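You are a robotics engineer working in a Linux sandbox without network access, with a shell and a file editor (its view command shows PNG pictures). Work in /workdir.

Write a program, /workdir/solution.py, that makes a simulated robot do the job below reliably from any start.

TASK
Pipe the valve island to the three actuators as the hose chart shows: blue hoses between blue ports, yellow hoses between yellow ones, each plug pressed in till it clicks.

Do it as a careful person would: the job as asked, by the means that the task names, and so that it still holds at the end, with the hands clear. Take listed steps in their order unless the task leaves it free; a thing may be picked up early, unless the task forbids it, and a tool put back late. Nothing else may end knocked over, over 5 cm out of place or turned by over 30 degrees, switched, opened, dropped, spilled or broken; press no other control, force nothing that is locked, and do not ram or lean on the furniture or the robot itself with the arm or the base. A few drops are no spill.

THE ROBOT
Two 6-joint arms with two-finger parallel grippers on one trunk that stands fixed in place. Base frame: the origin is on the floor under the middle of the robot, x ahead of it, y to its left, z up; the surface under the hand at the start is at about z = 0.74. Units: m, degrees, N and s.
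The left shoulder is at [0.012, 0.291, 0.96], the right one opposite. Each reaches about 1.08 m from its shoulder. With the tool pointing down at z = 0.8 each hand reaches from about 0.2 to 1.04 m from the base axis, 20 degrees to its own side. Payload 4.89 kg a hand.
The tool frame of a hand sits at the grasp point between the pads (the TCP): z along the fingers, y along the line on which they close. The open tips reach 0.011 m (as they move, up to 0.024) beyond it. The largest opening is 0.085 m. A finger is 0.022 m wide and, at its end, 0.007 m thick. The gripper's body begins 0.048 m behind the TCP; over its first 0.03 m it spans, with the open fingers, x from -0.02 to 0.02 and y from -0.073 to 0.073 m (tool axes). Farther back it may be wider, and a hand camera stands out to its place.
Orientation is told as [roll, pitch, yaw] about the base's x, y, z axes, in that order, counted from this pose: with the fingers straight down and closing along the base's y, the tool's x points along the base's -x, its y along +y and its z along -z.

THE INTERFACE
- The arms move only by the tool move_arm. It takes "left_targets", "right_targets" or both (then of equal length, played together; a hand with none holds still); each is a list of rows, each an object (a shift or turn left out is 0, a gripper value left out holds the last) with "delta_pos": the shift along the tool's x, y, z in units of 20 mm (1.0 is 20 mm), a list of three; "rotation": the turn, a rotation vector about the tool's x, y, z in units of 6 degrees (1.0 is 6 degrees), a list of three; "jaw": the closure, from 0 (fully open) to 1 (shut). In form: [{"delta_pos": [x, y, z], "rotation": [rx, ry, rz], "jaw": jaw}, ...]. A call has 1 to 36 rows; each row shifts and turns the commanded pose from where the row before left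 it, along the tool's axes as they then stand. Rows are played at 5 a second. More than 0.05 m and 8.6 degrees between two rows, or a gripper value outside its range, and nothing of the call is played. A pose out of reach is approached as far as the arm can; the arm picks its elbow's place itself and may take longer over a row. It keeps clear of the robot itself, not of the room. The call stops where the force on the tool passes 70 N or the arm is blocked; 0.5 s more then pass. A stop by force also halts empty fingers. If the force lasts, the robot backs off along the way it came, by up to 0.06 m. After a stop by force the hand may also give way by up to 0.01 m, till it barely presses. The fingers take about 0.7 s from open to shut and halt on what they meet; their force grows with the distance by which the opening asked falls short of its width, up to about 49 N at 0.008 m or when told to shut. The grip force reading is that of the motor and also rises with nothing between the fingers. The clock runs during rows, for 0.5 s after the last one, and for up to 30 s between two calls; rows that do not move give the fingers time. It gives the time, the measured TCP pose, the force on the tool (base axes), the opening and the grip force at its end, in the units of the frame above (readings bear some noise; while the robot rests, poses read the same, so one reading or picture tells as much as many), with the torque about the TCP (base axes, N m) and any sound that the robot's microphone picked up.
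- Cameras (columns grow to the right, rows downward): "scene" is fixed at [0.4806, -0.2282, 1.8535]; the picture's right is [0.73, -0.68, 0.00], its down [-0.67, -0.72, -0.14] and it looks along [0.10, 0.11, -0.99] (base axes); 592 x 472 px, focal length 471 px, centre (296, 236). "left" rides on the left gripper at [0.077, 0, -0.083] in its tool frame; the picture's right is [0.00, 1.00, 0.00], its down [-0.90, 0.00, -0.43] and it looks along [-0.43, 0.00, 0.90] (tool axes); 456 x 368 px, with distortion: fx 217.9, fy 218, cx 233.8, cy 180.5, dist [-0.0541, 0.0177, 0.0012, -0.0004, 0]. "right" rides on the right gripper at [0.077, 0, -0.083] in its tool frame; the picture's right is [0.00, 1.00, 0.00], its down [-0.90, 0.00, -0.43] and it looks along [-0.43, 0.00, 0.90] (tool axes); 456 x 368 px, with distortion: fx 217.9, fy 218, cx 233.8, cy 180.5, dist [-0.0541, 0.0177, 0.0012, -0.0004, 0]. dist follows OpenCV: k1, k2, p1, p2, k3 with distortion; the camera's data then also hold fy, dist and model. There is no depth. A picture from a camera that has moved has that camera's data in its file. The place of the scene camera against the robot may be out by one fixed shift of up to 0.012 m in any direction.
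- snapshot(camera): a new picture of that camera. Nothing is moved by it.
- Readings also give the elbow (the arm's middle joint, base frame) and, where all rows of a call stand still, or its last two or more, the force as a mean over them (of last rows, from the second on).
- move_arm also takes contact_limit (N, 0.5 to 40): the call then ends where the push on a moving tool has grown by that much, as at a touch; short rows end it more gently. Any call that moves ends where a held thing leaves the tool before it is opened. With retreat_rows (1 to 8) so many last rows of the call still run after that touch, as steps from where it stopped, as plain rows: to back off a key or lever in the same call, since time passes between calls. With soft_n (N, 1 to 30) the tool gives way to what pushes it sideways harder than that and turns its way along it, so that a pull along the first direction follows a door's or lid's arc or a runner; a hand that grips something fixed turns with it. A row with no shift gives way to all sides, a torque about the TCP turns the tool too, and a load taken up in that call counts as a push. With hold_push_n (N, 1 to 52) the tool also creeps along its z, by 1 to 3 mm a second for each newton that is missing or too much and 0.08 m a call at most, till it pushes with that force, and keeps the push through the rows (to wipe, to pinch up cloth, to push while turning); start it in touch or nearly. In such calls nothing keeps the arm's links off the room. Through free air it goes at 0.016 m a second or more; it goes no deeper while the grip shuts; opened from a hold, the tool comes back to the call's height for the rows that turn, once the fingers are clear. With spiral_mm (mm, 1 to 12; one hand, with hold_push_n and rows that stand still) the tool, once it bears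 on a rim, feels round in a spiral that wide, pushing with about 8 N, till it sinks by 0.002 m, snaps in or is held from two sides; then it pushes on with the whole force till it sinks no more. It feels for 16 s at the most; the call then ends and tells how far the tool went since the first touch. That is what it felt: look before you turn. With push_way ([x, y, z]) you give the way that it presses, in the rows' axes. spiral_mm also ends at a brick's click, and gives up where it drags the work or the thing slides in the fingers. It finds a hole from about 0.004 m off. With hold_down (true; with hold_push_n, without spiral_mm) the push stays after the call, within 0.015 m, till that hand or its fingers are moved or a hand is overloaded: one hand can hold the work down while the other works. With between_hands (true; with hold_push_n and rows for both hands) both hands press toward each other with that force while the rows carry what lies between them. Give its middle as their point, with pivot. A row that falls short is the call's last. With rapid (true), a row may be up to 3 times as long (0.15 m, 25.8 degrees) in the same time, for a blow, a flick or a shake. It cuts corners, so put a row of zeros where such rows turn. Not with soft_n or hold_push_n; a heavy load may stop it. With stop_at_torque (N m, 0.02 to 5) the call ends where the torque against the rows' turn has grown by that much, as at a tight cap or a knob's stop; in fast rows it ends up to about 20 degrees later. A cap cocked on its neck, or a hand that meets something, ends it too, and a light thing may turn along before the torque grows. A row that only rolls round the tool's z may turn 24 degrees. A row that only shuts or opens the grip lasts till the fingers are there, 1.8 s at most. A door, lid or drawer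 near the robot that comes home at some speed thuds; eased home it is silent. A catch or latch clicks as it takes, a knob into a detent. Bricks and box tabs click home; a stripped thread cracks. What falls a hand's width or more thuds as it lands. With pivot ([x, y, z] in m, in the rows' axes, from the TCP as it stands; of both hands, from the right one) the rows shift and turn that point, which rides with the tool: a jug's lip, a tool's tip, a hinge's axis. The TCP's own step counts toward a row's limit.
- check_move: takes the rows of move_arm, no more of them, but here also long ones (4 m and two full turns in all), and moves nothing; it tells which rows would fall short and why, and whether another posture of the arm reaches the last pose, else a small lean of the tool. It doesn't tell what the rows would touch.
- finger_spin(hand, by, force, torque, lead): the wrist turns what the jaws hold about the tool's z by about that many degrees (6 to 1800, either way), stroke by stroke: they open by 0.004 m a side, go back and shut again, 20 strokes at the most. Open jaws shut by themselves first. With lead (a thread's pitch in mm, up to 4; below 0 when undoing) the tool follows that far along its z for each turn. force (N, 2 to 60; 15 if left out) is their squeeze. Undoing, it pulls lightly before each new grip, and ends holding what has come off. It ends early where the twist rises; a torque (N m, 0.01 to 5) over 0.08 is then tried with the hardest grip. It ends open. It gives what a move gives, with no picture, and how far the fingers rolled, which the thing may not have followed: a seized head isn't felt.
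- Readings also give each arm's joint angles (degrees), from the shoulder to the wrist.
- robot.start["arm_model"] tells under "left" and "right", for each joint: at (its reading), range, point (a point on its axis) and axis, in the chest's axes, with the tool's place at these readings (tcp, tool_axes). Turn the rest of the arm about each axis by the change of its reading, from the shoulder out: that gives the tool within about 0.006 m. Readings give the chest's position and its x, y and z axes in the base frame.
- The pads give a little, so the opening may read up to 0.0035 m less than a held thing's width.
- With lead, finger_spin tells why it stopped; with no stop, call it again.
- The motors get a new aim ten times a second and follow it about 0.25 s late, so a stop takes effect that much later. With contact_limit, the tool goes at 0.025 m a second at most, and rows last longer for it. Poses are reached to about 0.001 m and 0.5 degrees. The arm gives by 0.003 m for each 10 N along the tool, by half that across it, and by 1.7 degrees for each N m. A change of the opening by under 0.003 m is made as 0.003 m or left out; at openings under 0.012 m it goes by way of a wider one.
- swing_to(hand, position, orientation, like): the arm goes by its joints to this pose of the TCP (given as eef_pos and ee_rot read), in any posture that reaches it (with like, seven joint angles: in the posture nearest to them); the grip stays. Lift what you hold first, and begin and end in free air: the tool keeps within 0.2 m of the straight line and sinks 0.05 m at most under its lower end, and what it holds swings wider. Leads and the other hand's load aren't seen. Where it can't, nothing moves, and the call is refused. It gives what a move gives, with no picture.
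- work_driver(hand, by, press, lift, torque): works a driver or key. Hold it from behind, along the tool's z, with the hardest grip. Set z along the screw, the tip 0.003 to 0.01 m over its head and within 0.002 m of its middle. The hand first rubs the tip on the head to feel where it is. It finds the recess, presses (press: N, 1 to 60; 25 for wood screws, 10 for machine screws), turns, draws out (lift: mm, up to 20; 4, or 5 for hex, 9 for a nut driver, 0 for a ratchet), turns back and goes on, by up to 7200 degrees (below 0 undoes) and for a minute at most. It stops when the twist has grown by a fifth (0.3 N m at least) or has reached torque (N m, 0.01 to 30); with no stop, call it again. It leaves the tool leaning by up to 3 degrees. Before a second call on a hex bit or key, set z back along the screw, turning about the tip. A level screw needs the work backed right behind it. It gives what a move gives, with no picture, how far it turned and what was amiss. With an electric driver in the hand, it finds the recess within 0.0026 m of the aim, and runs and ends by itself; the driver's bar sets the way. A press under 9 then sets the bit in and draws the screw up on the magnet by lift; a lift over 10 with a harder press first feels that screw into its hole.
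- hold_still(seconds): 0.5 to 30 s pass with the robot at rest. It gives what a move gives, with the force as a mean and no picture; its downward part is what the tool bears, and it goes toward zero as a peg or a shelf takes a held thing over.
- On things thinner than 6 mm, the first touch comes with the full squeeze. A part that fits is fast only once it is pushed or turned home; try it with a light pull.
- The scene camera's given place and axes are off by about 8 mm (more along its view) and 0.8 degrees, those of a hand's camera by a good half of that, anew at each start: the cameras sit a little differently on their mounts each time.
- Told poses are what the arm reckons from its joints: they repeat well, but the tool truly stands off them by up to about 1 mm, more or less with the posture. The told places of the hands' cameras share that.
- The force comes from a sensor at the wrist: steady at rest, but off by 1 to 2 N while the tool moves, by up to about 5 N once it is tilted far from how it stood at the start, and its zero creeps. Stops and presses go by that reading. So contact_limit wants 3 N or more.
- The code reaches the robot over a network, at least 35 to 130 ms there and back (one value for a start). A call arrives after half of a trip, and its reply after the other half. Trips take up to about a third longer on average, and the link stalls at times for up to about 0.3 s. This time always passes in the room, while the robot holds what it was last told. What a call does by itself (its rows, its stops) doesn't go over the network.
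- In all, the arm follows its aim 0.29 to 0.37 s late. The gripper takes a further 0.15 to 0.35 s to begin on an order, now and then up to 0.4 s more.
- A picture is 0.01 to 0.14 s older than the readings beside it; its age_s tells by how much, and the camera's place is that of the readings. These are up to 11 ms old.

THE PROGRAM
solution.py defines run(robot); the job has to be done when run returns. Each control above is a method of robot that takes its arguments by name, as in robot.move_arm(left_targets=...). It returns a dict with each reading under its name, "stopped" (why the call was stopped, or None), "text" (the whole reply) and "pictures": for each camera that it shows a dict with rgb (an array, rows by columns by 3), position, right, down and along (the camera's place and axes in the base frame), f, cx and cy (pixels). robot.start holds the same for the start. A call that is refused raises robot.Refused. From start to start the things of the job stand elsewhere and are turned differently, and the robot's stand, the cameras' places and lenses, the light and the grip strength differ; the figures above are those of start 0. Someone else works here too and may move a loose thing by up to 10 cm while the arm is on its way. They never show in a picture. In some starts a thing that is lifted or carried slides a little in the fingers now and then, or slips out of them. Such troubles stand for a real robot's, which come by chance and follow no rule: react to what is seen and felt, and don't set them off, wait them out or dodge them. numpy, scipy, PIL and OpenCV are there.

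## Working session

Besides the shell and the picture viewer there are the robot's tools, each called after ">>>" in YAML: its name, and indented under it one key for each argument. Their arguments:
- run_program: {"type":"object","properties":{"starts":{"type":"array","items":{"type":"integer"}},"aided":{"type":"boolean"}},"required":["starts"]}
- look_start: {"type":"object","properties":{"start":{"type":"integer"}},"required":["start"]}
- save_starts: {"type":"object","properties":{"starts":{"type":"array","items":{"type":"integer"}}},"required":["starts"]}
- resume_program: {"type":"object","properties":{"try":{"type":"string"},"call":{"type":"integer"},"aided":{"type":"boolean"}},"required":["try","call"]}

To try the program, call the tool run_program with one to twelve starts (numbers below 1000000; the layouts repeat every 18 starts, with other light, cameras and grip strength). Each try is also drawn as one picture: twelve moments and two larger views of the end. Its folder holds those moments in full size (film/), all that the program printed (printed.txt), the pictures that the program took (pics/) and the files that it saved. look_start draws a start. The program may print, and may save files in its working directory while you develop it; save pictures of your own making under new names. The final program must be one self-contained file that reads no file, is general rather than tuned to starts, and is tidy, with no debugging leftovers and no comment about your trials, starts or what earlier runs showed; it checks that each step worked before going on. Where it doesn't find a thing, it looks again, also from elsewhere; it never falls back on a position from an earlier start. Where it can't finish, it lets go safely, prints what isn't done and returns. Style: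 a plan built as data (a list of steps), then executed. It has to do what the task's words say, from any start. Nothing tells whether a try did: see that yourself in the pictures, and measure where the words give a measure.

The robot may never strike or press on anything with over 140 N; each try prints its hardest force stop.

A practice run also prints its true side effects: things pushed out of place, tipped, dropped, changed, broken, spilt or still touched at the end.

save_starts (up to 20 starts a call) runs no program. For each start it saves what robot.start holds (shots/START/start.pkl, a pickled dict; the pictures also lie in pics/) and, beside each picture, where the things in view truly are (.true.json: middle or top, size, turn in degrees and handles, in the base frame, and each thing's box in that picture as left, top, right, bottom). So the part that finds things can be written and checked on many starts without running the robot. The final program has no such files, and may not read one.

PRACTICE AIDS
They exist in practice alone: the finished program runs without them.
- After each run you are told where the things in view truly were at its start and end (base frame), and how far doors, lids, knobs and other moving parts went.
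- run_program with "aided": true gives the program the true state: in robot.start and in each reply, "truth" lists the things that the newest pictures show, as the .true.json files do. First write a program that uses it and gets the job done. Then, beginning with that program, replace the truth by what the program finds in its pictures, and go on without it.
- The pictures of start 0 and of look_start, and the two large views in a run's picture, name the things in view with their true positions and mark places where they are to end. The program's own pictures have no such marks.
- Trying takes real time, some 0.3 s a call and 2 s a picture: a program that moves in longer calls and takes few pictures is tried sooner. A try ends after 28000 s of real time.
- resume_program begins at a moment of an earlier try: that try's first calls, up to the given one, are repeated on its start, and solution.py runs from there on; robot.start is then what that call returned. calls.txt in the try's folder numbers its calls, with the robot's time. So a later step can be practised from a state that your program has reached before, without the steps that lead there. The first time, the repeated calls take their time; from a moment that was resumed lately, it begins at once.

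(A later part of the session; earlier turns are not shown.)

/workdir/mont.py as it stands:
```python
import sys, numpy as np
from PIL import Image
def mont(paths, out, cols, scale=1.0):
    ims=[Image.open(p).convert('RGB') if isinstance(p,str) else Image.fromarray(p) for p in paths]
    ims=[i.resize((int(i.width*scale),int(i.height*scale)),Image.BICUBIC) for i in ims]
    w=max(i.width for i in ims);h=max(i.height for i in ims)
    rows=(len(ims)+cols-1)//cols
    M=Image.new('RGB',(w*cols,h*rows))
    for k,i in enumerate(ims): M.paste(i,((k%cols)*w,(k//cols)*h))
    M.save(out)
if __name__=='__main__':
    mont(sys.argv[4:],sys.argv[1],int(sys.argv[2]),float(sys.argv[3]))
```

View /workdir/v/a.png

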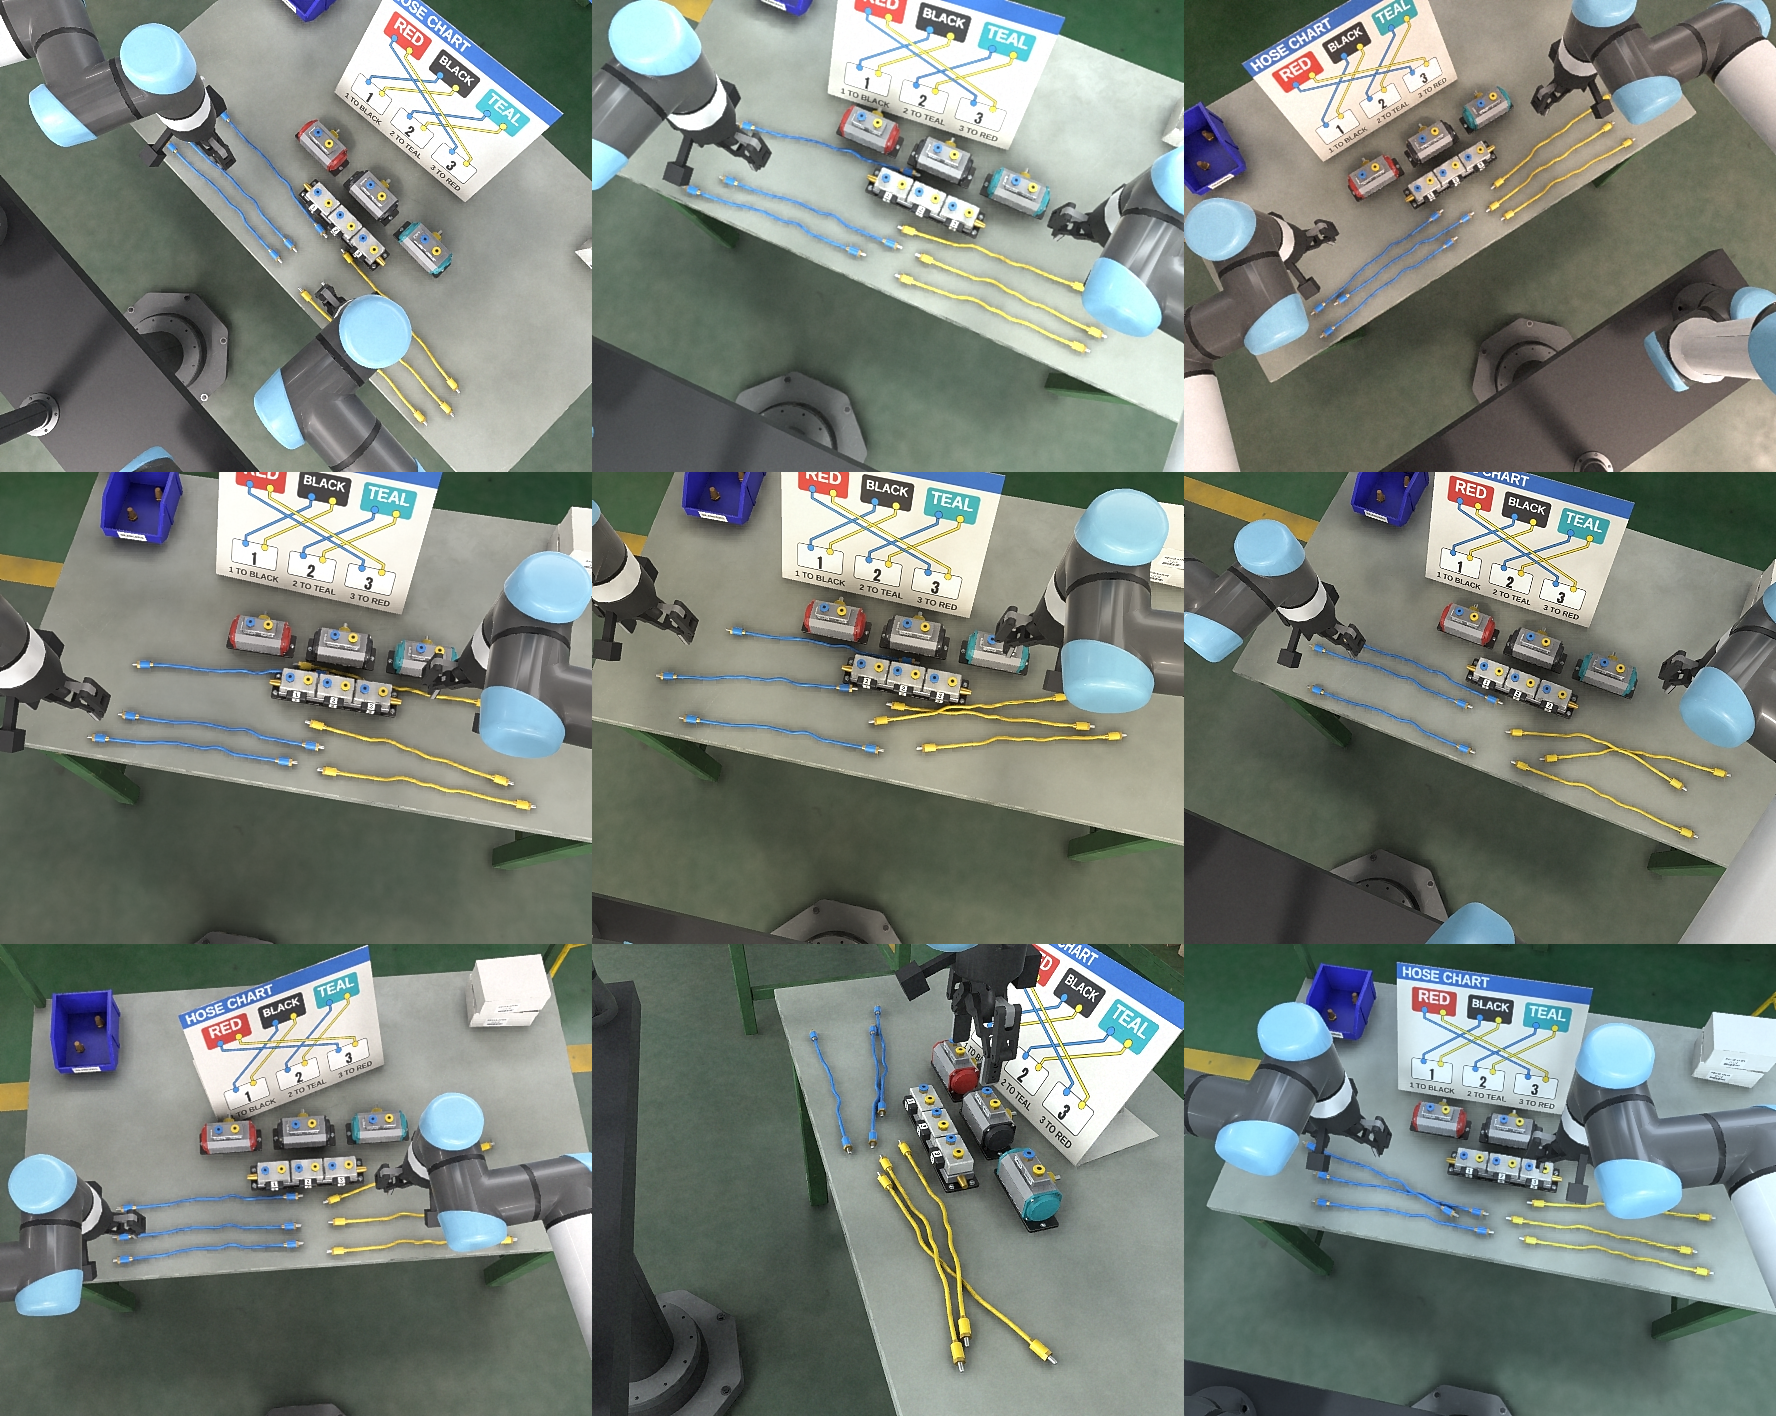

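View /workdir/v/b.png

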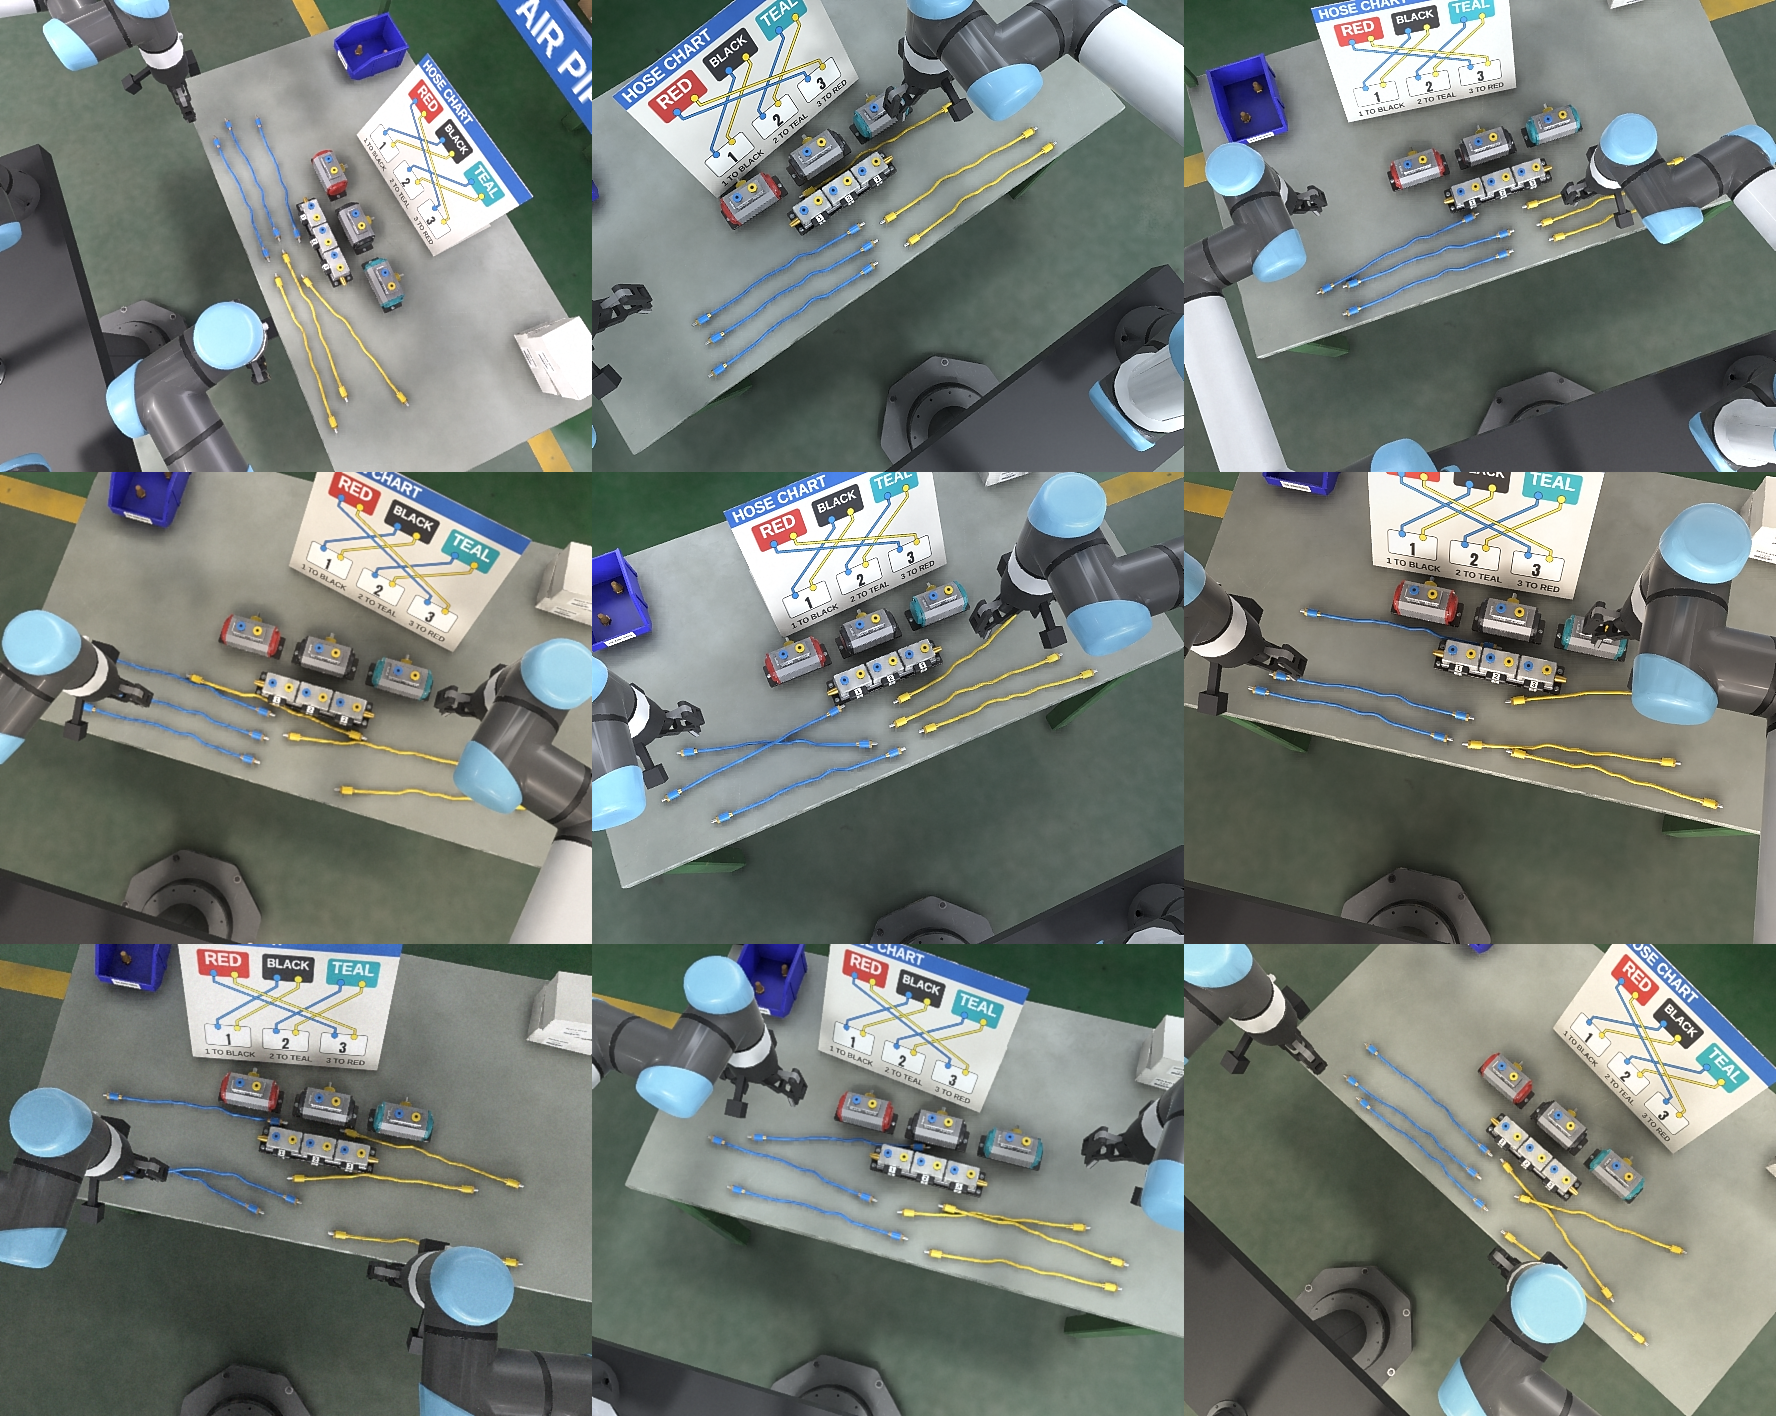

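```bash
cd /workdir; python3 -c "
from PIL import Image
a=Image.open('shots/7/pics/000_scene.png').crop((250,60,520,330)).resize((1080,1080),Image.BICUBIC); a.save('v/a.png')
"
python3 mont.py v/b.png 3 1.3 shots/{0,3,4,8,12,13}/pics/000_left.png shots/{0,3,4}/pics/000_right.png
python3 - <<'E'
import json,pickle
for s in range(18):
    st=pickle.load(open(f'/workdir/shots/{s}/start.pkl','rb'))
    print(s,st['left_eef_pos'],st['left_ee_rot'],st['right_eef_pos'],st['right_ee_rot'],st['chest position'], st['pictures']['left']['f'],st['pictures']['left']['rgb'].shape, st['pictures']['scene']['position'])
    seen={}
    for c in ['scene','left','right']:
        for t in json.load(open(f'/workdir/shots/{s}/pics/000_{c}.true.json'))['things']:
            if 'plug' in t['name'] or 'hose' not in t['name']: seen[(t['name'],tuple(t['centre']))]=t
    print('   ',' '.join(f"{k[0][0]}{list(k[1])}/{t.get('yaw'):.0f}/{t.get('tilt')}" for k,t in seen.items()))
E
```

```text
0 [0.5519, 0.0949, 1.0739] [0.0, 0.0, 0.0] [0.52, -0.2959, 1.0589] [0.0, 0.0, 0.0] [-0.0, -0.0001, 0.9599] 217.9 (368, 456, 3) [ 0.4806 -0.2282  1.8535]
    b[0.518, -0.095, 0.747]/-180/90 b[0.517, 0.281, 0.747]/0/90 b[0.562, -0.099, 0.747]/-179/90 b[0.557, 0.277, 0.747]/1/90 b[0.639, -0.124, 0.747]/176/90 b[0.665, 0.251, 0.747]/-4/90 y[0.507, -0.207, 0.747]/0/90 y[0.505, -0.583, 0.747]/180/90 y[0.555, -0.235, 0.747]/1/90 y[0.562, -0.611, 0.747]/-179/90
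1 [0.5293, 0.1828, 1.0831] [0.0, 0.1, -0.1] [0.622, -0.3624, 1.0591] [-0.2, -0.1, -0.1] [0.0002, 0.0001, 0.9601] 217.9 (368, 456, 3) [ 0.3342 -0.1534  1.8228]
    b[0.53, -0.012, 0.747]/-177/90 b[0.51, 0.364, 0.747]/3/90 b[0.576, -0.074, 0.747]/-178/90 b[0.561, 0.302, 0.747]/2/90 b[0.736, -0.045, 0.747]/-173/90 b[0.689, 0.328, 0.747]/7/90 y[0.519, -0.125, 0.747]/2/90 y[0.535, -0.501, 0.747]/-178/90 y[0.576, -0.146, 0.747]/0/90 y[0.576, -0.522, 0.747]/180/90
2 [0.6185, 0.2302, 1.0464] [0.0, 0.0, -0.1] [0.6119, -0.3311, 1.0606] [0.0, 0.0, 0.0] [0.0, 0.0001, 0.9601] 217.9 (368, 456, 3) [0.3821 0.0214 1.8572]
    b[0.538, -0.007, 0.747]/-176/90 b[0.511, 0.368, 0.747]/4/90 b[0.569, -0.077, 0.747]/-179/90 b[0.561, 0.299, 0.747]/1/90 b[0.616, -0.013, 0.747]/-173/90 b[0.573, 0.36, 0.747]/7/90 y[0.517, -0.165, 0.747]/-1/90 y[0.51, -0.541, 0.747]/179/90 y[0.556, -0.146, 0.747]/3/90 y[0.575, -0.522, 0.747]/-177/90
3 [0.5185, 0.2135, 1.0799] [0.0, 0.0, 0.0] [0.6456, -0.3372, 1.038] [0.0, 0.0, 0.0] [-0.0001, -0.0001, 0.96] 217.9 (368, 456, 3) [ 0.3187 -0.1427  1.7746]
    b[0.581, -0.079, 0.747]/-178/90 b[0.566, 0.297, 0.747]/2/90 b[0.62, -0.125, 0.747]/180/90 b[0.621, 0.251, 0.747]/0/90 b[0.776, -0.122, 0.747]/2/89 b[0.735, 0.253, 0.747]/165/90 y[0.575, -0.161, 0.747]/0/90 y[0.573, -0.537, 0.747]/180/90 y[0.665, -0.122, 0.747]/-8/90 y[0.613, -0.494, 0.747]/172/90
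4 [0.5711, 0.3177, 1.0523] [-0.1, -0.1, -0.1] [0.6248, -0.2479, 1.1066] [0.0, 0.0, -0.2] [-0.0001, -0.0001, 0.96] 217.9 (368, 456, 3) [ 0.2725 -0.1011  1.8214]
    b[0.534, -0.016, 0.747]/-177/90 b[0.517, 0.36, 0.747]/2/90 b[0.649, 0.064, 0.747]/-172/90 b[0.596, 0.437, 0.747]/8/90 b[0.732, -0.049, 0.747]/-179/90 b[0.725, 0.327, 0.747]/1/90 y[0.594, -0.015, 0.747]/19/87 y[0.721, -0.369, 0.747]/-158/90 y[0.558, -0.119, 0.747]/16/90 y[0.661, -0.481, 0.747]/-163/90
5 [0.5453, 0.1298, 1.0119] [0.0, 0.0, 0.0] [0.6439, -0.484, 1.099] [0.1, 0.1, 0.1] [-0.0, 0.0001, 0.96] 217.9 (368, 456, 3) [ 0.2808 -0.289   1.8349]
    b[0.507, -0.138, 0.747]/180/90 b[0.51, 0.238, 0.747]/0/90 b[0.602, -0.093, 0.747]/180/90 b[0.605, 0.283, 0.747]/0/90 b[0.637, -0.154, 0.747]/178/90 b[0.652, 0.222, 0.747]/-2/90 y[0.518, -0.26, 0.747]/-1/90 y[0.512, -0.636, 0.747]/179/90 y[0.555, -0.314, 0.747]/27/90 y[0.662, -0.669, 0.747]/-175/90
6 [0.5451, 0.2975, 1.0952] [0.0, 0.1, -0.1] [0.5885, -0.224, 1.1019] [0.0, -0.1, 0.0] [-0.0, 0.0, 0.9602] 217.9 (368, 456, 3) [ 0.2888 -0.0032  2.1382]
    b[0.58, -0.01, 0.747]/-179/90 b[0.571, 0.366, 0.747]/1/90 b[0.621, -0.008, 0.747]/180/90 b[0.623, 0.368, 0.747]/0/90 b[0.689, -0.016, 0.747]/-180/90 b[0.688, 0.36, 0.747]/0/90 y[0.558, -0.101, 0.747]/0/90 y[0.555, -0.477, 0.747]/180/90 y[0.623, -0.11, 0.747]/-2/90 y[0.611, -0.486, 0.747]/178/90
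7 [0.6717, 0.3006, 1.0376] [0.0, 0.0, -0.1] [0.6375, -0.3071, 1.0641] [0.0, 0.0, -0.1] [-0.0001, -0.0001, 0.9599] 217.9 (368, 456, 3) [ 0.3742 -0.8498  1.4517]
    b[0.525, -0.076, 0.747]/179/90 b[0.534, 0.3, 0.747]/-1/90 b[0.573, -0.074, 0.747]/165/90 b[0.668, 0.29, 0.747]/-15/90 b[0.612, 0.006, 0.747]/165/90 b[0.701, 0.372, 0.747]/-14/90 y[0.566, -0.179, 0.747]/-169/92 y[0.681, -0.535, 0.748]/22/93 y[0.579, -0.138, 0.747]/6/90 y[0.573, -0.511, 0.747]/172/90
8 [0.5429, 0.2452, 1.0623] [0.0, 0.1, 0.1] [0.5479, -0.1165, 1.0986] [-0.1, 0.0, 0.0] [0.0, 0.0001, 0.9601] 217.9 (368, 456, 3) [ 0.1968 -0.03    1.8061]
    b[0.537, 0.016, 0.747]/-180/90 b[0.535, 0.392, 0.747]/0/90 b[0.566, 0.1, 0.747]/165/87 b[0.668, 0.462, 0.747]/-15/90 b[0.578, 0.036, 0.747]/176/90 b[0.6, 0.412, 0.747]/-5/90 y[0.535, -0.082, 0.747]/0/90 y[0.535, -0.458, 0.747]/180/90 y[0.576, -0.046, 0.747]/0/90 y[0.576, -0.422, 0.747]/180/90
9 [0.5784, 0.349, 1.0334] [0.0, 0.0, -0.1] [0.5265, -0.1911, 1.0465] [0.0, 0.0, 0.0] [-0.0001, 0.0001, 0.96] 217.9 (368, 456, 3) [ 0.5733 -0.2511  1.8163]
    b[0.628, 0.024, 0.747]/-179/90 b[0.621, 0.4, 0.747]/1/90 b[0.676, 0.066, 0.747]/-180/90 b[0.673, 0.442, 0.747]/0/90 b[0.728, 0.042, 0.747]/175/90 b[0.759, 0.417, 0.747]/-5/90 y[0.631, -0.053, 0.747]/-2/90 y[0.62, -0.428, 0.747]/178/90 y[0.674, 0.0, 0.747]/0/90 y[0.672, -0.376, 0.747]/180/90
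10 [0.6114, 0.2986, 1.1031] [0.0, 0.0, 0.0] [0.6656, -0.2761, 1.023] [0.0, 0.0, 0.0] [-0.0001, 0.0, 0.9601] 217.9 (368, 456, 3) [3.8420e-01 7.0000e-04 1.8227e+00]
    b[0.516, -0.053, 0.747]/179/90 b[0.522, 0.323, 0.747]/-1/90 b[0.556, -0.082, 0.747]/176/90 b[0.581, 0.294, 0.747]/-4/90 b[0.604, -0.079, 0.747]/176/90 b[0.629, 0.296, 0.747]/-4/90 y[0.511, -0.162, 0.747]/-1/90 y[0.506, -0.538, 0.747]/179/90 y[0.581, -0.149, 0.747]/-3/90 y[0.559, -0.524, 0.747]/177/90
11 [0.6576, 0.3654, 1.0864] [0.0, 0.0, 0.0] [0.5296, -0.1853, 1.0568] [0.0, -0.1, -0.1] [-0.0002, -0.0001, 0.9599] 217.9 (368, 456, 3) [0.2845 0.1188 2.2225]
    b[0.527, -0.011, 0.747]/-178/90 b[0.513, 0.365, 0.747]/2/90 b[0.572, -0.029, 0.747]/180/90 b[0.573, 0.347, 0.747]/0/90 b[0.636, 0.036, 0.747]/-172/90 b[0.582, 0.408, 0.747]/8/90 y[0.524, -0.14, 0.747]/-2/90 y[0.511, -0.515, 0.747]/178/90 y[0.567, -0.125, 0.747]/0/90 y[0.564, -0.501, 0.747]/180/90
12 [0.5481, 0.1168, 1.0103] [0.0, 0.0, 0.0] [0.6654, -0.4581, 1.0614] [0.1, 0.1, -0.1] [0.0, -0.0001, 0.96] 217.9 (368, 456, 3) [ 0.4302 -0.2277  1.9021]
    b[0.524, -0.107, 0.747]/179/90 b[0.532, 0.269, 0.747]/-1/90 b[0.577, -0.11, 0.747]/180/90 b[0.579, 0.266, 0.747]/0/90 b[0.631, -0.108, 0.747]/177/90 b[0.651, 0.267, 0.747]/-3/90 y[0.518, -0.317, 0.747]/11/90 y[0.592, -0.686, 0.747]/-169/90 y[0.597, -0.179, 0.747]/7/90 y[0.644, -0.552, 0.747]/-173/90
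13 [0.6791, 0.256, 1.0099] [0.0, 0.0, 0.0] [0.6292, -0.3192, 1.0668] [0.0, 0.0, -0.1] [-0.0, 0.0001, 0.9598] 217.9 (368, 456, 3) [0.3579 0.0106 1.8283]
    b[0.565, -0.1, 0.747]/178/90 b[0.581, 0.275, 0.747]/-2/90 b[0.605, -0.052, 0.747]/158/90 b[0.738, 0.299, 0.747]/-18/90 b[0.699, -0.02, 0.747]/-84/91 b[0.664, 0.355, 0.747]/-174/91 y[0.584, -0.183, 0.747]/-4/90 y[0.558, -0.558, 0.747]/176/90 y[0.621, -0.131, 0.747]/0/90 y[0.621, -0.507, 0.747]/-180/90
14 [0.5191, 0.2121, 1.0691] [0.0, 0.0, 0.0] [0.6526, -0.2871, 1.0869] [0.0, 0.0, -0.1] [-0.0001, -0.0, 0.9601] 217.9 (368, 456, 3) [ 0.3592 -0.1436  1.84  ]
    b[0.526, -0.023, 0.747]/178/90 b[0.539, 0.353, 0.747]/-2/90 b[0.576, -0.054, 0.747]/180/90 b[0.576, 0.322, 0.747]/0/90 b[0.726, -0.076, 0.747]/-179/90 b[0.719, 0.3, 0.747]/1/90 y[0.527, -0.17, 0.747]/-2/90 y[0.513, -0.546, 0.747]/178/90 y[0.525, -0.085, 0.747]/8/90 y[0.573, -0.458, 0.747]/-173/90
15 [0.6751, 0.2414, 1.0504] [0.0, 0.0, 0.0] [0.5927, -0.2291, 1.0675] [0.1, -0.1, 0.0] [-0.0001, 0.0001, 0.96] 217.9 (368, 456, 3) [ 0.5736 -0.0341  1.8793]
    b[0.682, 0.057, 0.747]/168/90 b[0.733, 0.427, 0.747]/-2/90 b[0.718, -0.019, 0.747]/170/90 b[0.698, 0.348, 0.747]/19/87 b[0.883, 0.049, 0.747]/-178/90 b[0.869, 0.425, 0.747]/2/90 y[0.664, -0.129, 0.747]/2/90 y[0.679, -0.505, 0.747]/-178/90 y[0.766, -0.018, 0.747]/-75/90 y[0.816, -0.39, 0.747]/-174/91
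16 [0.6533, 0.1964, 1.0324] [0.0, -0.1, 0.0] [0.6512, -0.3928, 1.0844] [-0.1, -0.1, 0.0] [0.0, 0.0001, 0.96] 217.9 (368, 456, 3) [ 0.3108 -0.115   1.8293]
    b[0.526, -0.076, 0.747]/179/90 b[0.535, 0.3, 0.747]/-1/90 b[0.592, 0.011, 0.747]/174/90 b[0.635, 0.385, 0.747]/-6/90 b[0.739, -0.071, 0.747]/-169/90 b[0.665, 0.298, 0.747]/11/90 y[0.51, -0.157, 0.747]/4/90 y[0.538, -0.532, 0.747]/-176/90 y[0.582, -0.079, 0.747]/10/90 y[0.648, -0.449, 0.747]/-170/90
17 [0.5855, 0.2973, 1.1064] [0.0, 0.0, 0.0] [0.5558, -0.2399, 1.1007] [0.0, 0.0, 0.0] [-0.0, -0.0001, 0.9599] 217.9 (368, 456, 3) [ 0.5642 -0.1391  1.8949]
    b[0.62, -0.086, 0.747]/-179/90 b[0.611, 0.29, 0.747]/1/90 b[0.663, -0.024, 0.747]/-175/90 b[0.632, 0.351, 0.747]/5/90 b[0.723, -0.006, 0.747]/-180/90 b[0.722, 0.37, 0.747]/0/90 y[0.608, -0.181, 0.747]/4/90 y[0.637, -0.556, 0.747]/-176/90 y[0.728, -0.068, 0.747]/-10/90 y[0.663, -0.438, 0.747]/170/90
```

View /workdir/v/a.png

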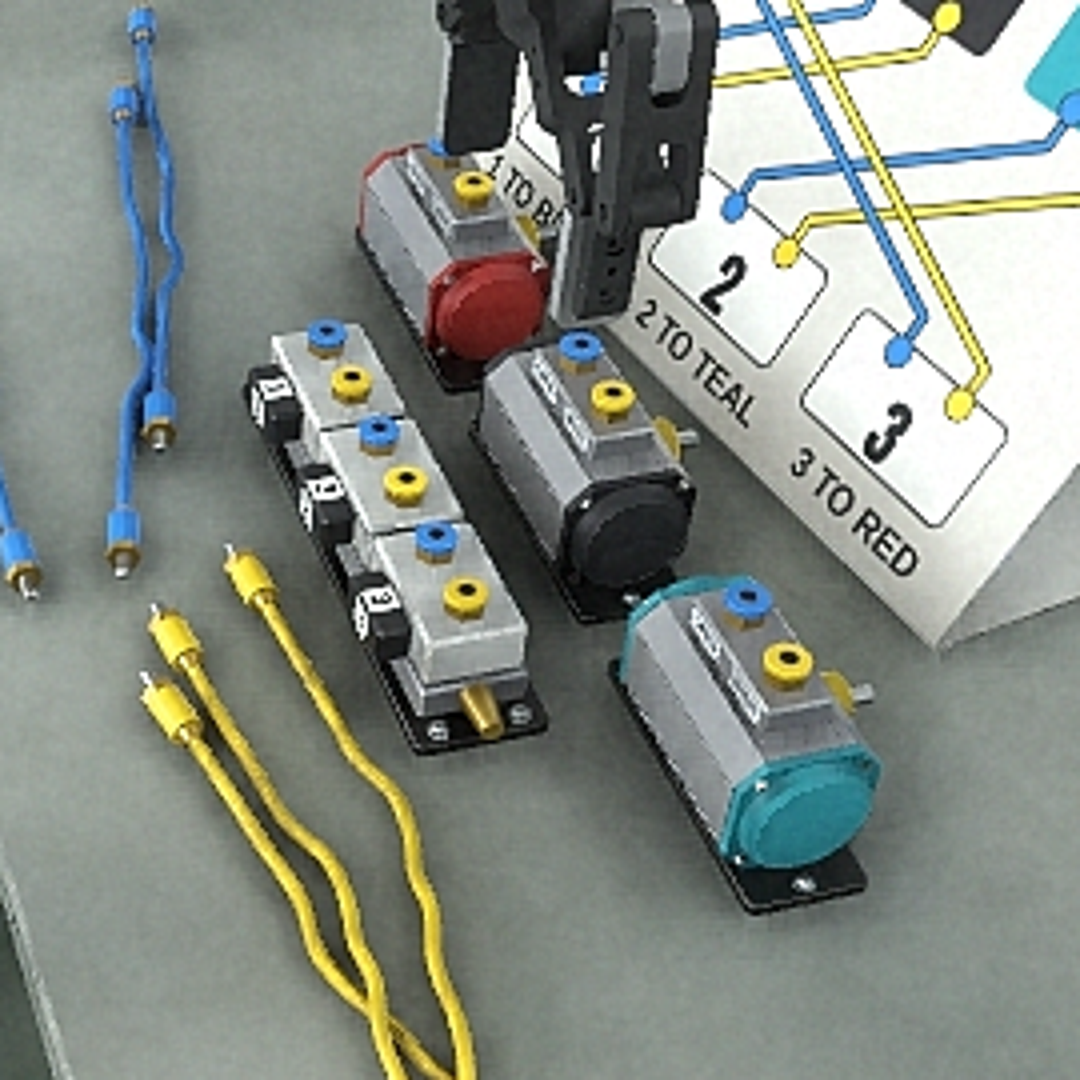

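View /workdir/v/b.png

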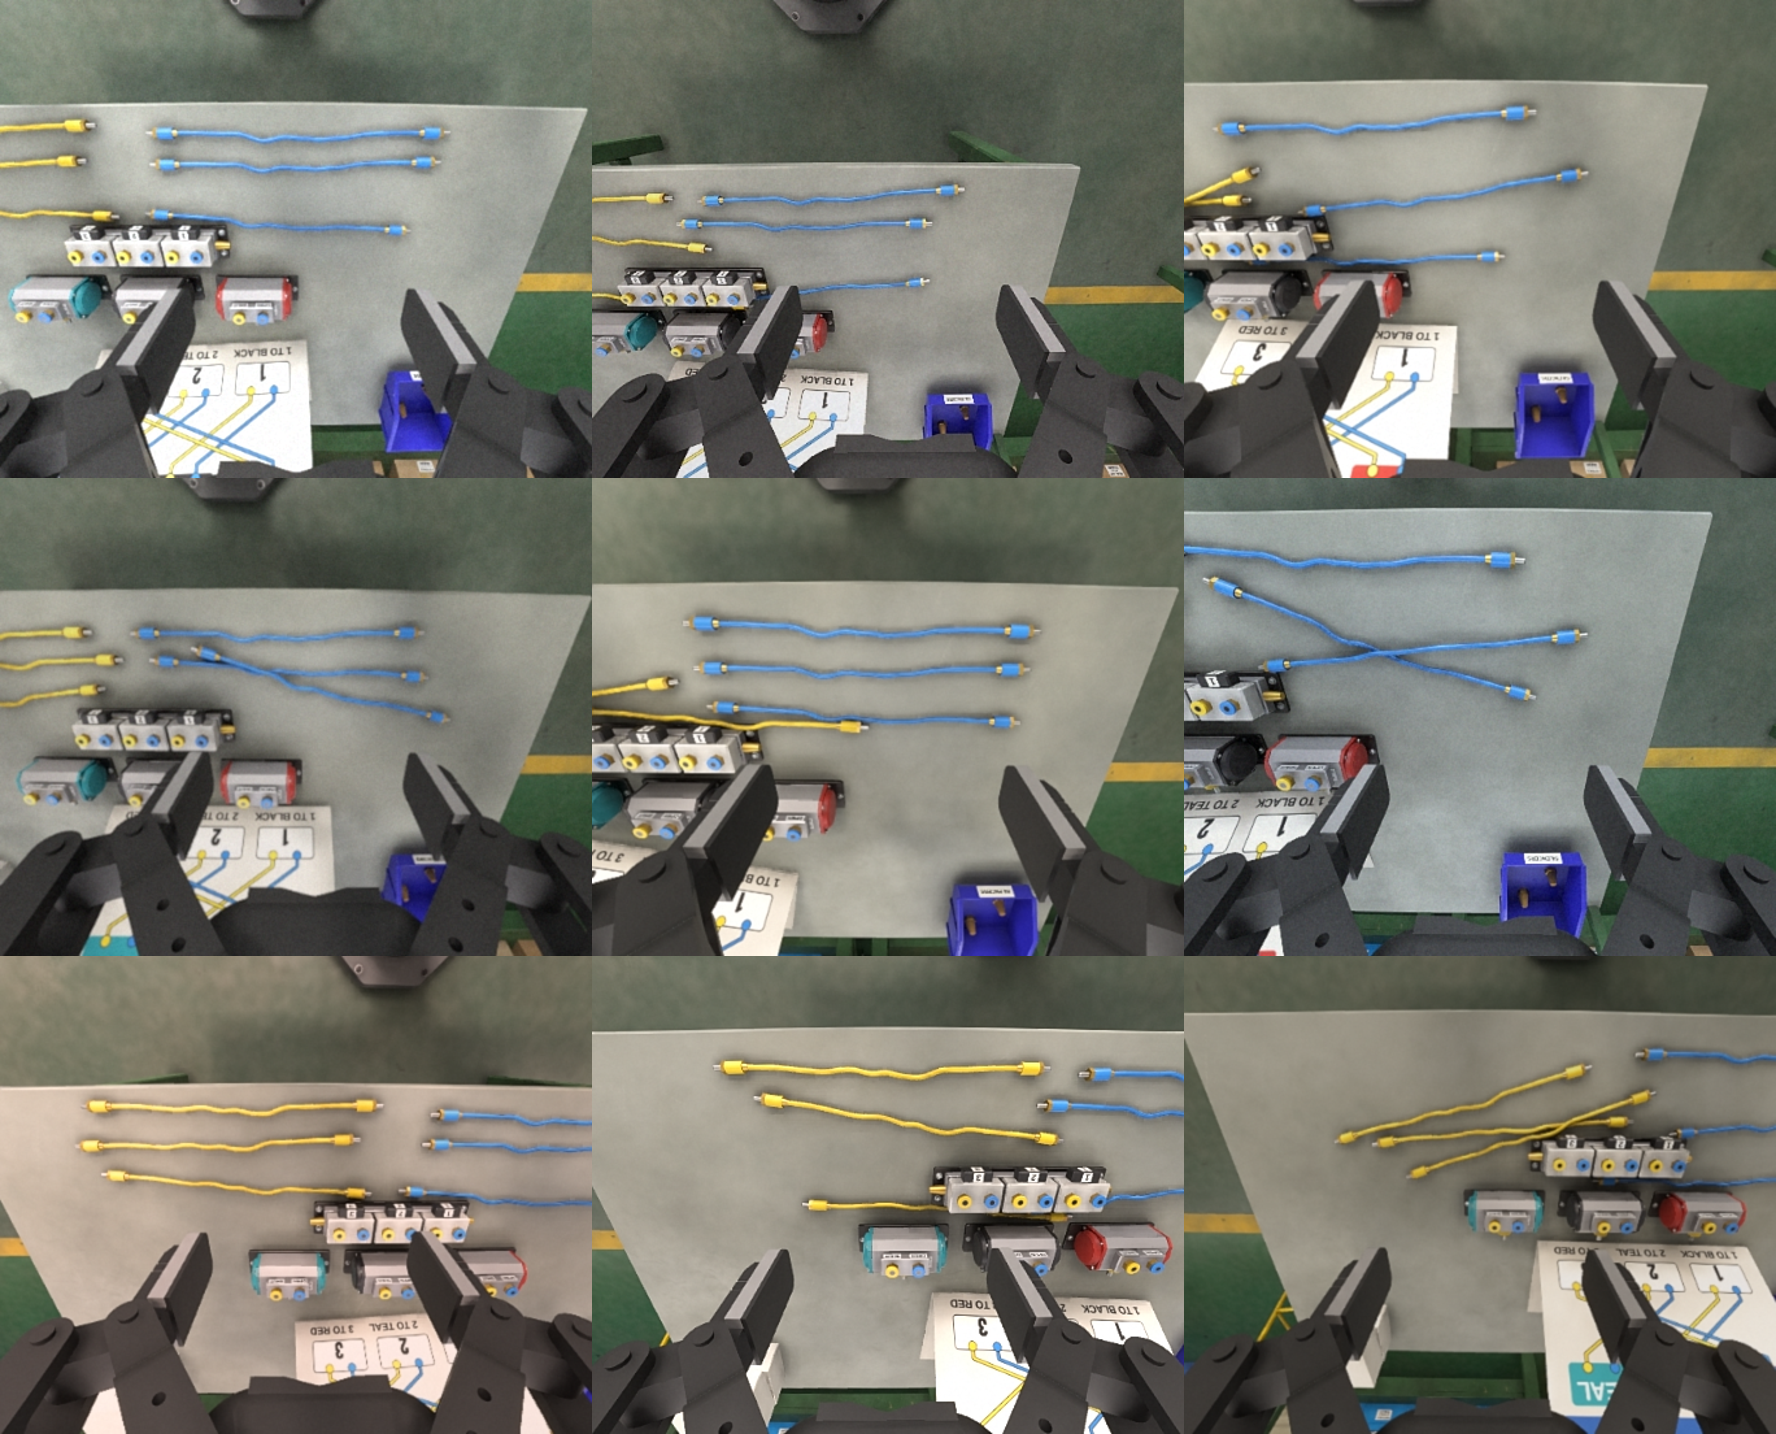

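```bash
cd /workdir; python3 - <<'E'
import pickle, numpy as np
np.set_printoptions(precision=4,suppress=True,linewidth=200)
R0=np.diag([-1,1,-1.])
for s in range(18):
    st=pickle.load(open(f'/workdir/shots/{s}/start.pkl','rb'))
    for h in ['left','right']:
        p=st['pictures'][h]
        if s<6 or h=='left': print(s,h,R0.T@(p['position']-np.array(st[h+'_eef_pos'])),R0.T@p['along'],R0.T@p['right'],p['f'],p['cx'],p['cy'],p.get('dist'), st['arm_model'][h]['point'][0])
E
```

```text
0 left [ 0.0766 -0.0005 -0.0829] [-0.4315 -0.0006  0.9021] [-0.0014  1.      0.0001] 217.9 233.8 180.5 [-0.0541  0.0177  0.0012 -0.0004  0.    ] [0.06, 0.42, 0.0]
0 right [ 0.0771 -0.0007 -0.083 ] [-0.4318 -0.0007  0.9019] [-0.001   1.      0.0003] 217.9 233.8 180.5 [-0.0541  0.0177  0.0012 -0.0004  0.    ] [0.06, -0.42, 0.0]
1 left [ 0.0766 -0.0008 -0.0826] [-0.4282  0.0007  0.9036] [-0.0019  1.     -0.0017] 217.9 233.8 180.5 [-0.0541  0.0177  0.0012 -0.0004  0.    ] [0.06, 0.42, 0.0]
1 right [ 0.0774 -0.0002 -0.0832] [-0.4302 -0.0017  0.9027] [-0.0006  1.      0.0017] 217.9 233.8 180.5 [-0.0541  0.0177  0.0012 -0.0004  0.    ] [0.06, -0.42, 0.0]
2 left [ 0.0761  0.     -0.0827] [-0.4309 -0.003   0.9024] [-0.0022  1.      0.0022] 217.9 233.8 180.5 [-0.0541  0.0177  0.0012 -0.0004  0.    ] [0.06, 0.42, 0.0]
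2 right [ 0.0762 -0.0003 -0.083 ] [-0.4309 -0.0024  0.9024] [-0.0023  1.      0.0017] 217.9 233.8 180.5 [-0.0541  0.0177  0.0012 -0.0004  0.    ] [0.06, -0.42, 0.0]
3 left [ 0.0763 -0.0006 -0.0827] [-0.4321 -0.0004  0.9019] [0.0008 1.     0.0008] 217.9 233.8 180.5 [-0.0541  0.0177  0.0012 -0.0004  0.    ] [0.06, 0.42, 0.0]
3 right [ 0.0767 -0.001  -0.0835] [-0.431   0.0008  0.9024] [0.0016 1.     0.    ] 217.9 233.8 180.5 [-0.0541  0.0177  0.0012 -0.0004  0.    ] [0.06, -0.42, 0.0]
4 left [ 0.0762  0.0002 -0.0824] [-0.4318 -0.0032  0.902 ] [-0.0034  1.      0.0019] 217.9 233.8 180.5 [-0.0541  0.0177  0.0012 -0.0004  0.    ] [0.06, 0.42, 0.0]
4 right [ 0.0762 -0.0002 -0.0833] [-0.4298 -0.0025  0.9029] [-0.0042  1.      0.0008] 217.9 233.8 180.5 [-0.0541  0.0177  0.0012 -0.0004  0.    ] [0.06, -0.42, 0.0]
5 left [ 0.0775 -0.0006 -0.0826] [-0.4314 -0.0003  0.9021] [-0.0018  1.     -0.0005] 217.9 233.8 180.5 [-0.0541  0.0177  0.0012 -0.0004  0.    ] [0.06, 0.42, 0.0]
5 right [ 0.0776 -0.0003 -0.0831] [-0.43    0.0025  0.9028] [ 0.      1.     -0.0027] 217.9 233.8 180.5 [-0.0541  0.0177  0.0012 -0.0004  0.    ] [0.06, -0.42, 0.0]
6 left [ 0.076   0.0007 -0.0828] [-0.4296 -0.0004  0.9031] [0.0004 1.     0.0006] 217.9 233.8 180.5 [-0.0541  0.0177  0.0012 -0.0004  0.    ] [0.06, 0.42, 0.0]
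7 left [ 0.0758  0.0008 -0.0826] [-0.4298 -0.0011  0.9029] [-0.0028  1.     -0.0001] 217.9 233.8 180.5 [-0.0541  0.0177  0.0012 -0.0004  0.    ] [0.06, 0.42, 0.0]
8 left [ 0.0764  0.0006 -0.0826] [-0.429  -0.0016  0.9033] [0.0006 1.     0.0021] 217.9 233.8 180.5 [-0.0541  0.0177  0.0012 -0.0004  0.    ] [0.06, 0.42, 0.0]
9 left [ 0.0779  0.0003 -0.0827] [-0.4308 -0.0009  0.9025] [-0.0009  1.      0.0006] 217.9 233.8 180.5 [-0.0541  0.0177  0.0012 -0.0004  0.    ] [0.06, 0.42, 0.0]
10 left [ 0.077  -0.0011 -0.0824] [-0.4308  0.      0.9024] [ 0.      1.     -0.0001] 217.9 233.8 180.5 [-0.0541  0.0177  0.0012 -0.0004  0.    ] [0.06, 0.42, 0.0]
11 left [ 0.0767 -0.0008 -0.0826] [-0.4306  0.0003  0.9026] [-0.0005  1.     -0.0006] 217.9 233.8 180.5 [-0.0541  0.0177  0.0012 -0.0004  0.    ] [0.06, 0.42, 0.0]
12 left [ 0.0779  0.0004 -0.0827] [-0.4306  0.0017  0.9025] [-0.0003  1.     -0.0021] 217.9 233.8 180.5 [-0.0541  0.0177  0.0012 -0.0004  0.    ] [0.06, 0.42, 0.0]
13 left [ 0.0776 -0.0006 -0.0826] [-0.4304  0.0002  0.9027] [ 0.0003  1.     -0.0001] 217.9 233.8 180.5 [-0.0541  0.0177  0.0012 -0.0004  0.    ] [0.06, 0.42, 0.0]
14 left [ 0.0763  0.0001 -0.0826] [-0.4296  0.0007  0.903 ] [-0.0008  1.     -0.0011] 217.9 233.8 180.5 [-0.0541  0.0177  0.0012 -0.0004  0.    ] [0.06, 0.42, 0.0]
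15 left [ 0.0761  0.0005 -0.0825] [-0.4311  0.0002  0.9023] [0.0016 1.     0.0005] 217.9 233.8 180.5 [-0.0541  0.0177  0.0012 -0.0004  0.    ] [0.06, 0.42, 0.0]
16 left [ 0.0759  0.     -0.0827] [-0.4311  0.0003  0.9023] [0.0006 1.     0.    ] 217.9 233.8 180.5 [-0.0541  0.0177  0.0012 -0.0004  0.    ] [0.06, 0.42, 0.0]
17 left [ 0.0759  0.0004 -0.0826] [-0.4309  0.0014  0.9025] [ 0.001   1.     -0.0011] 217.9 233.8 180.5 [-0.0541  0.0177  0.0012 -0.0004  0.    ] [0.06, 0.42, 0.0]
```

```bash
cd /workdir; cat > solution.py <<'E'
import numpy as np, pickle, time
from scipy.spatial.transform import Rotation as Rot
R0=np.diag([-1.,1,-1])
def run(robot):
    st={'r':robot.start}
    def pose(h):
        r=st['r']
        return np.array(r[h+'_eef_pos']), Rot.from_euler('xyz',r[h+'_ee_rot'],degrees=True).as_matrix()@R0
    def go(h,p,R,jaw=None):
        p0,Ra=pose(h)
        rv=Rot.from_matrix(Ra.T@R).as_rotvec()
        n=int(max(1,np.ceil(np.linalg.norm(p-p0)/0.03),np.ceil(np.degrees(np.linalg.norm(rv))/6)))
        rows=[]
        for i in range(n):
            Ri=Ra@Rot.from_rotvec(rv*i/n).as_matrix()
            row={'delta_pos':list(Ri.T@(p-p0)/n/0.02),'rotation':list(np.degrees(rv)/n/6)}
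            if jaw is not None: row['jaw']=jaw
            rows.append(row)
        t=time.time()
        r=robot.move_arm(**{h+'_targets':rows})
        st['r']=r
        print('move',n,time.time()-t,list(r['pictures']),r['stopped'],r[h+'_eef_pos'],r[h+'_ee_rot'])
        return r
    shots=[]
    def snap(c):
        t=time.time()
        r=robot.snapshot(camera=c); print('snap',time.time()-t,list(r.keys()))
        shots.append((c,r['pictures'][c],pose('left'),pose('right')))
    print(robot.start.get('truth'))
    go('left',np.array([0.5,0.4,1.05]),R0)
    r=go('right',np.array([0.55,-0.08,0.95]),R0)
    print(r['text'])
    snap('right')
    for y in (0.0,-0.12,-0.24):
        go('right',np.array([0.72,y,0.90]),R0)
        snap('right')
    Rt=Rot.from_euler('y',25,degrees=True).as_matrix()@R0
    for y in (-0.24,-0.12,0.0):
        go('right',np.array([0.76,y,0.90]),Rt)
        snap('right')
    Rt=Rot.from_euler('y',-25,degrees=True).as_matrix()@R0
    go('right',np.array([0.68,-0.12,0.88]),Rt); snap('right')
    go('right',np.array([0.55,-0.2,0.80]),R0); snap('right')
    snap('scene')
    print(robot.check_move(right_targets=[{'delta_pos':[0,0,-1]},{'delta_pos':[-40,0,0]}]))
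    pickle.dump(shots,open('shots.pkl','wb'))
E
```

```text
(no output)
```

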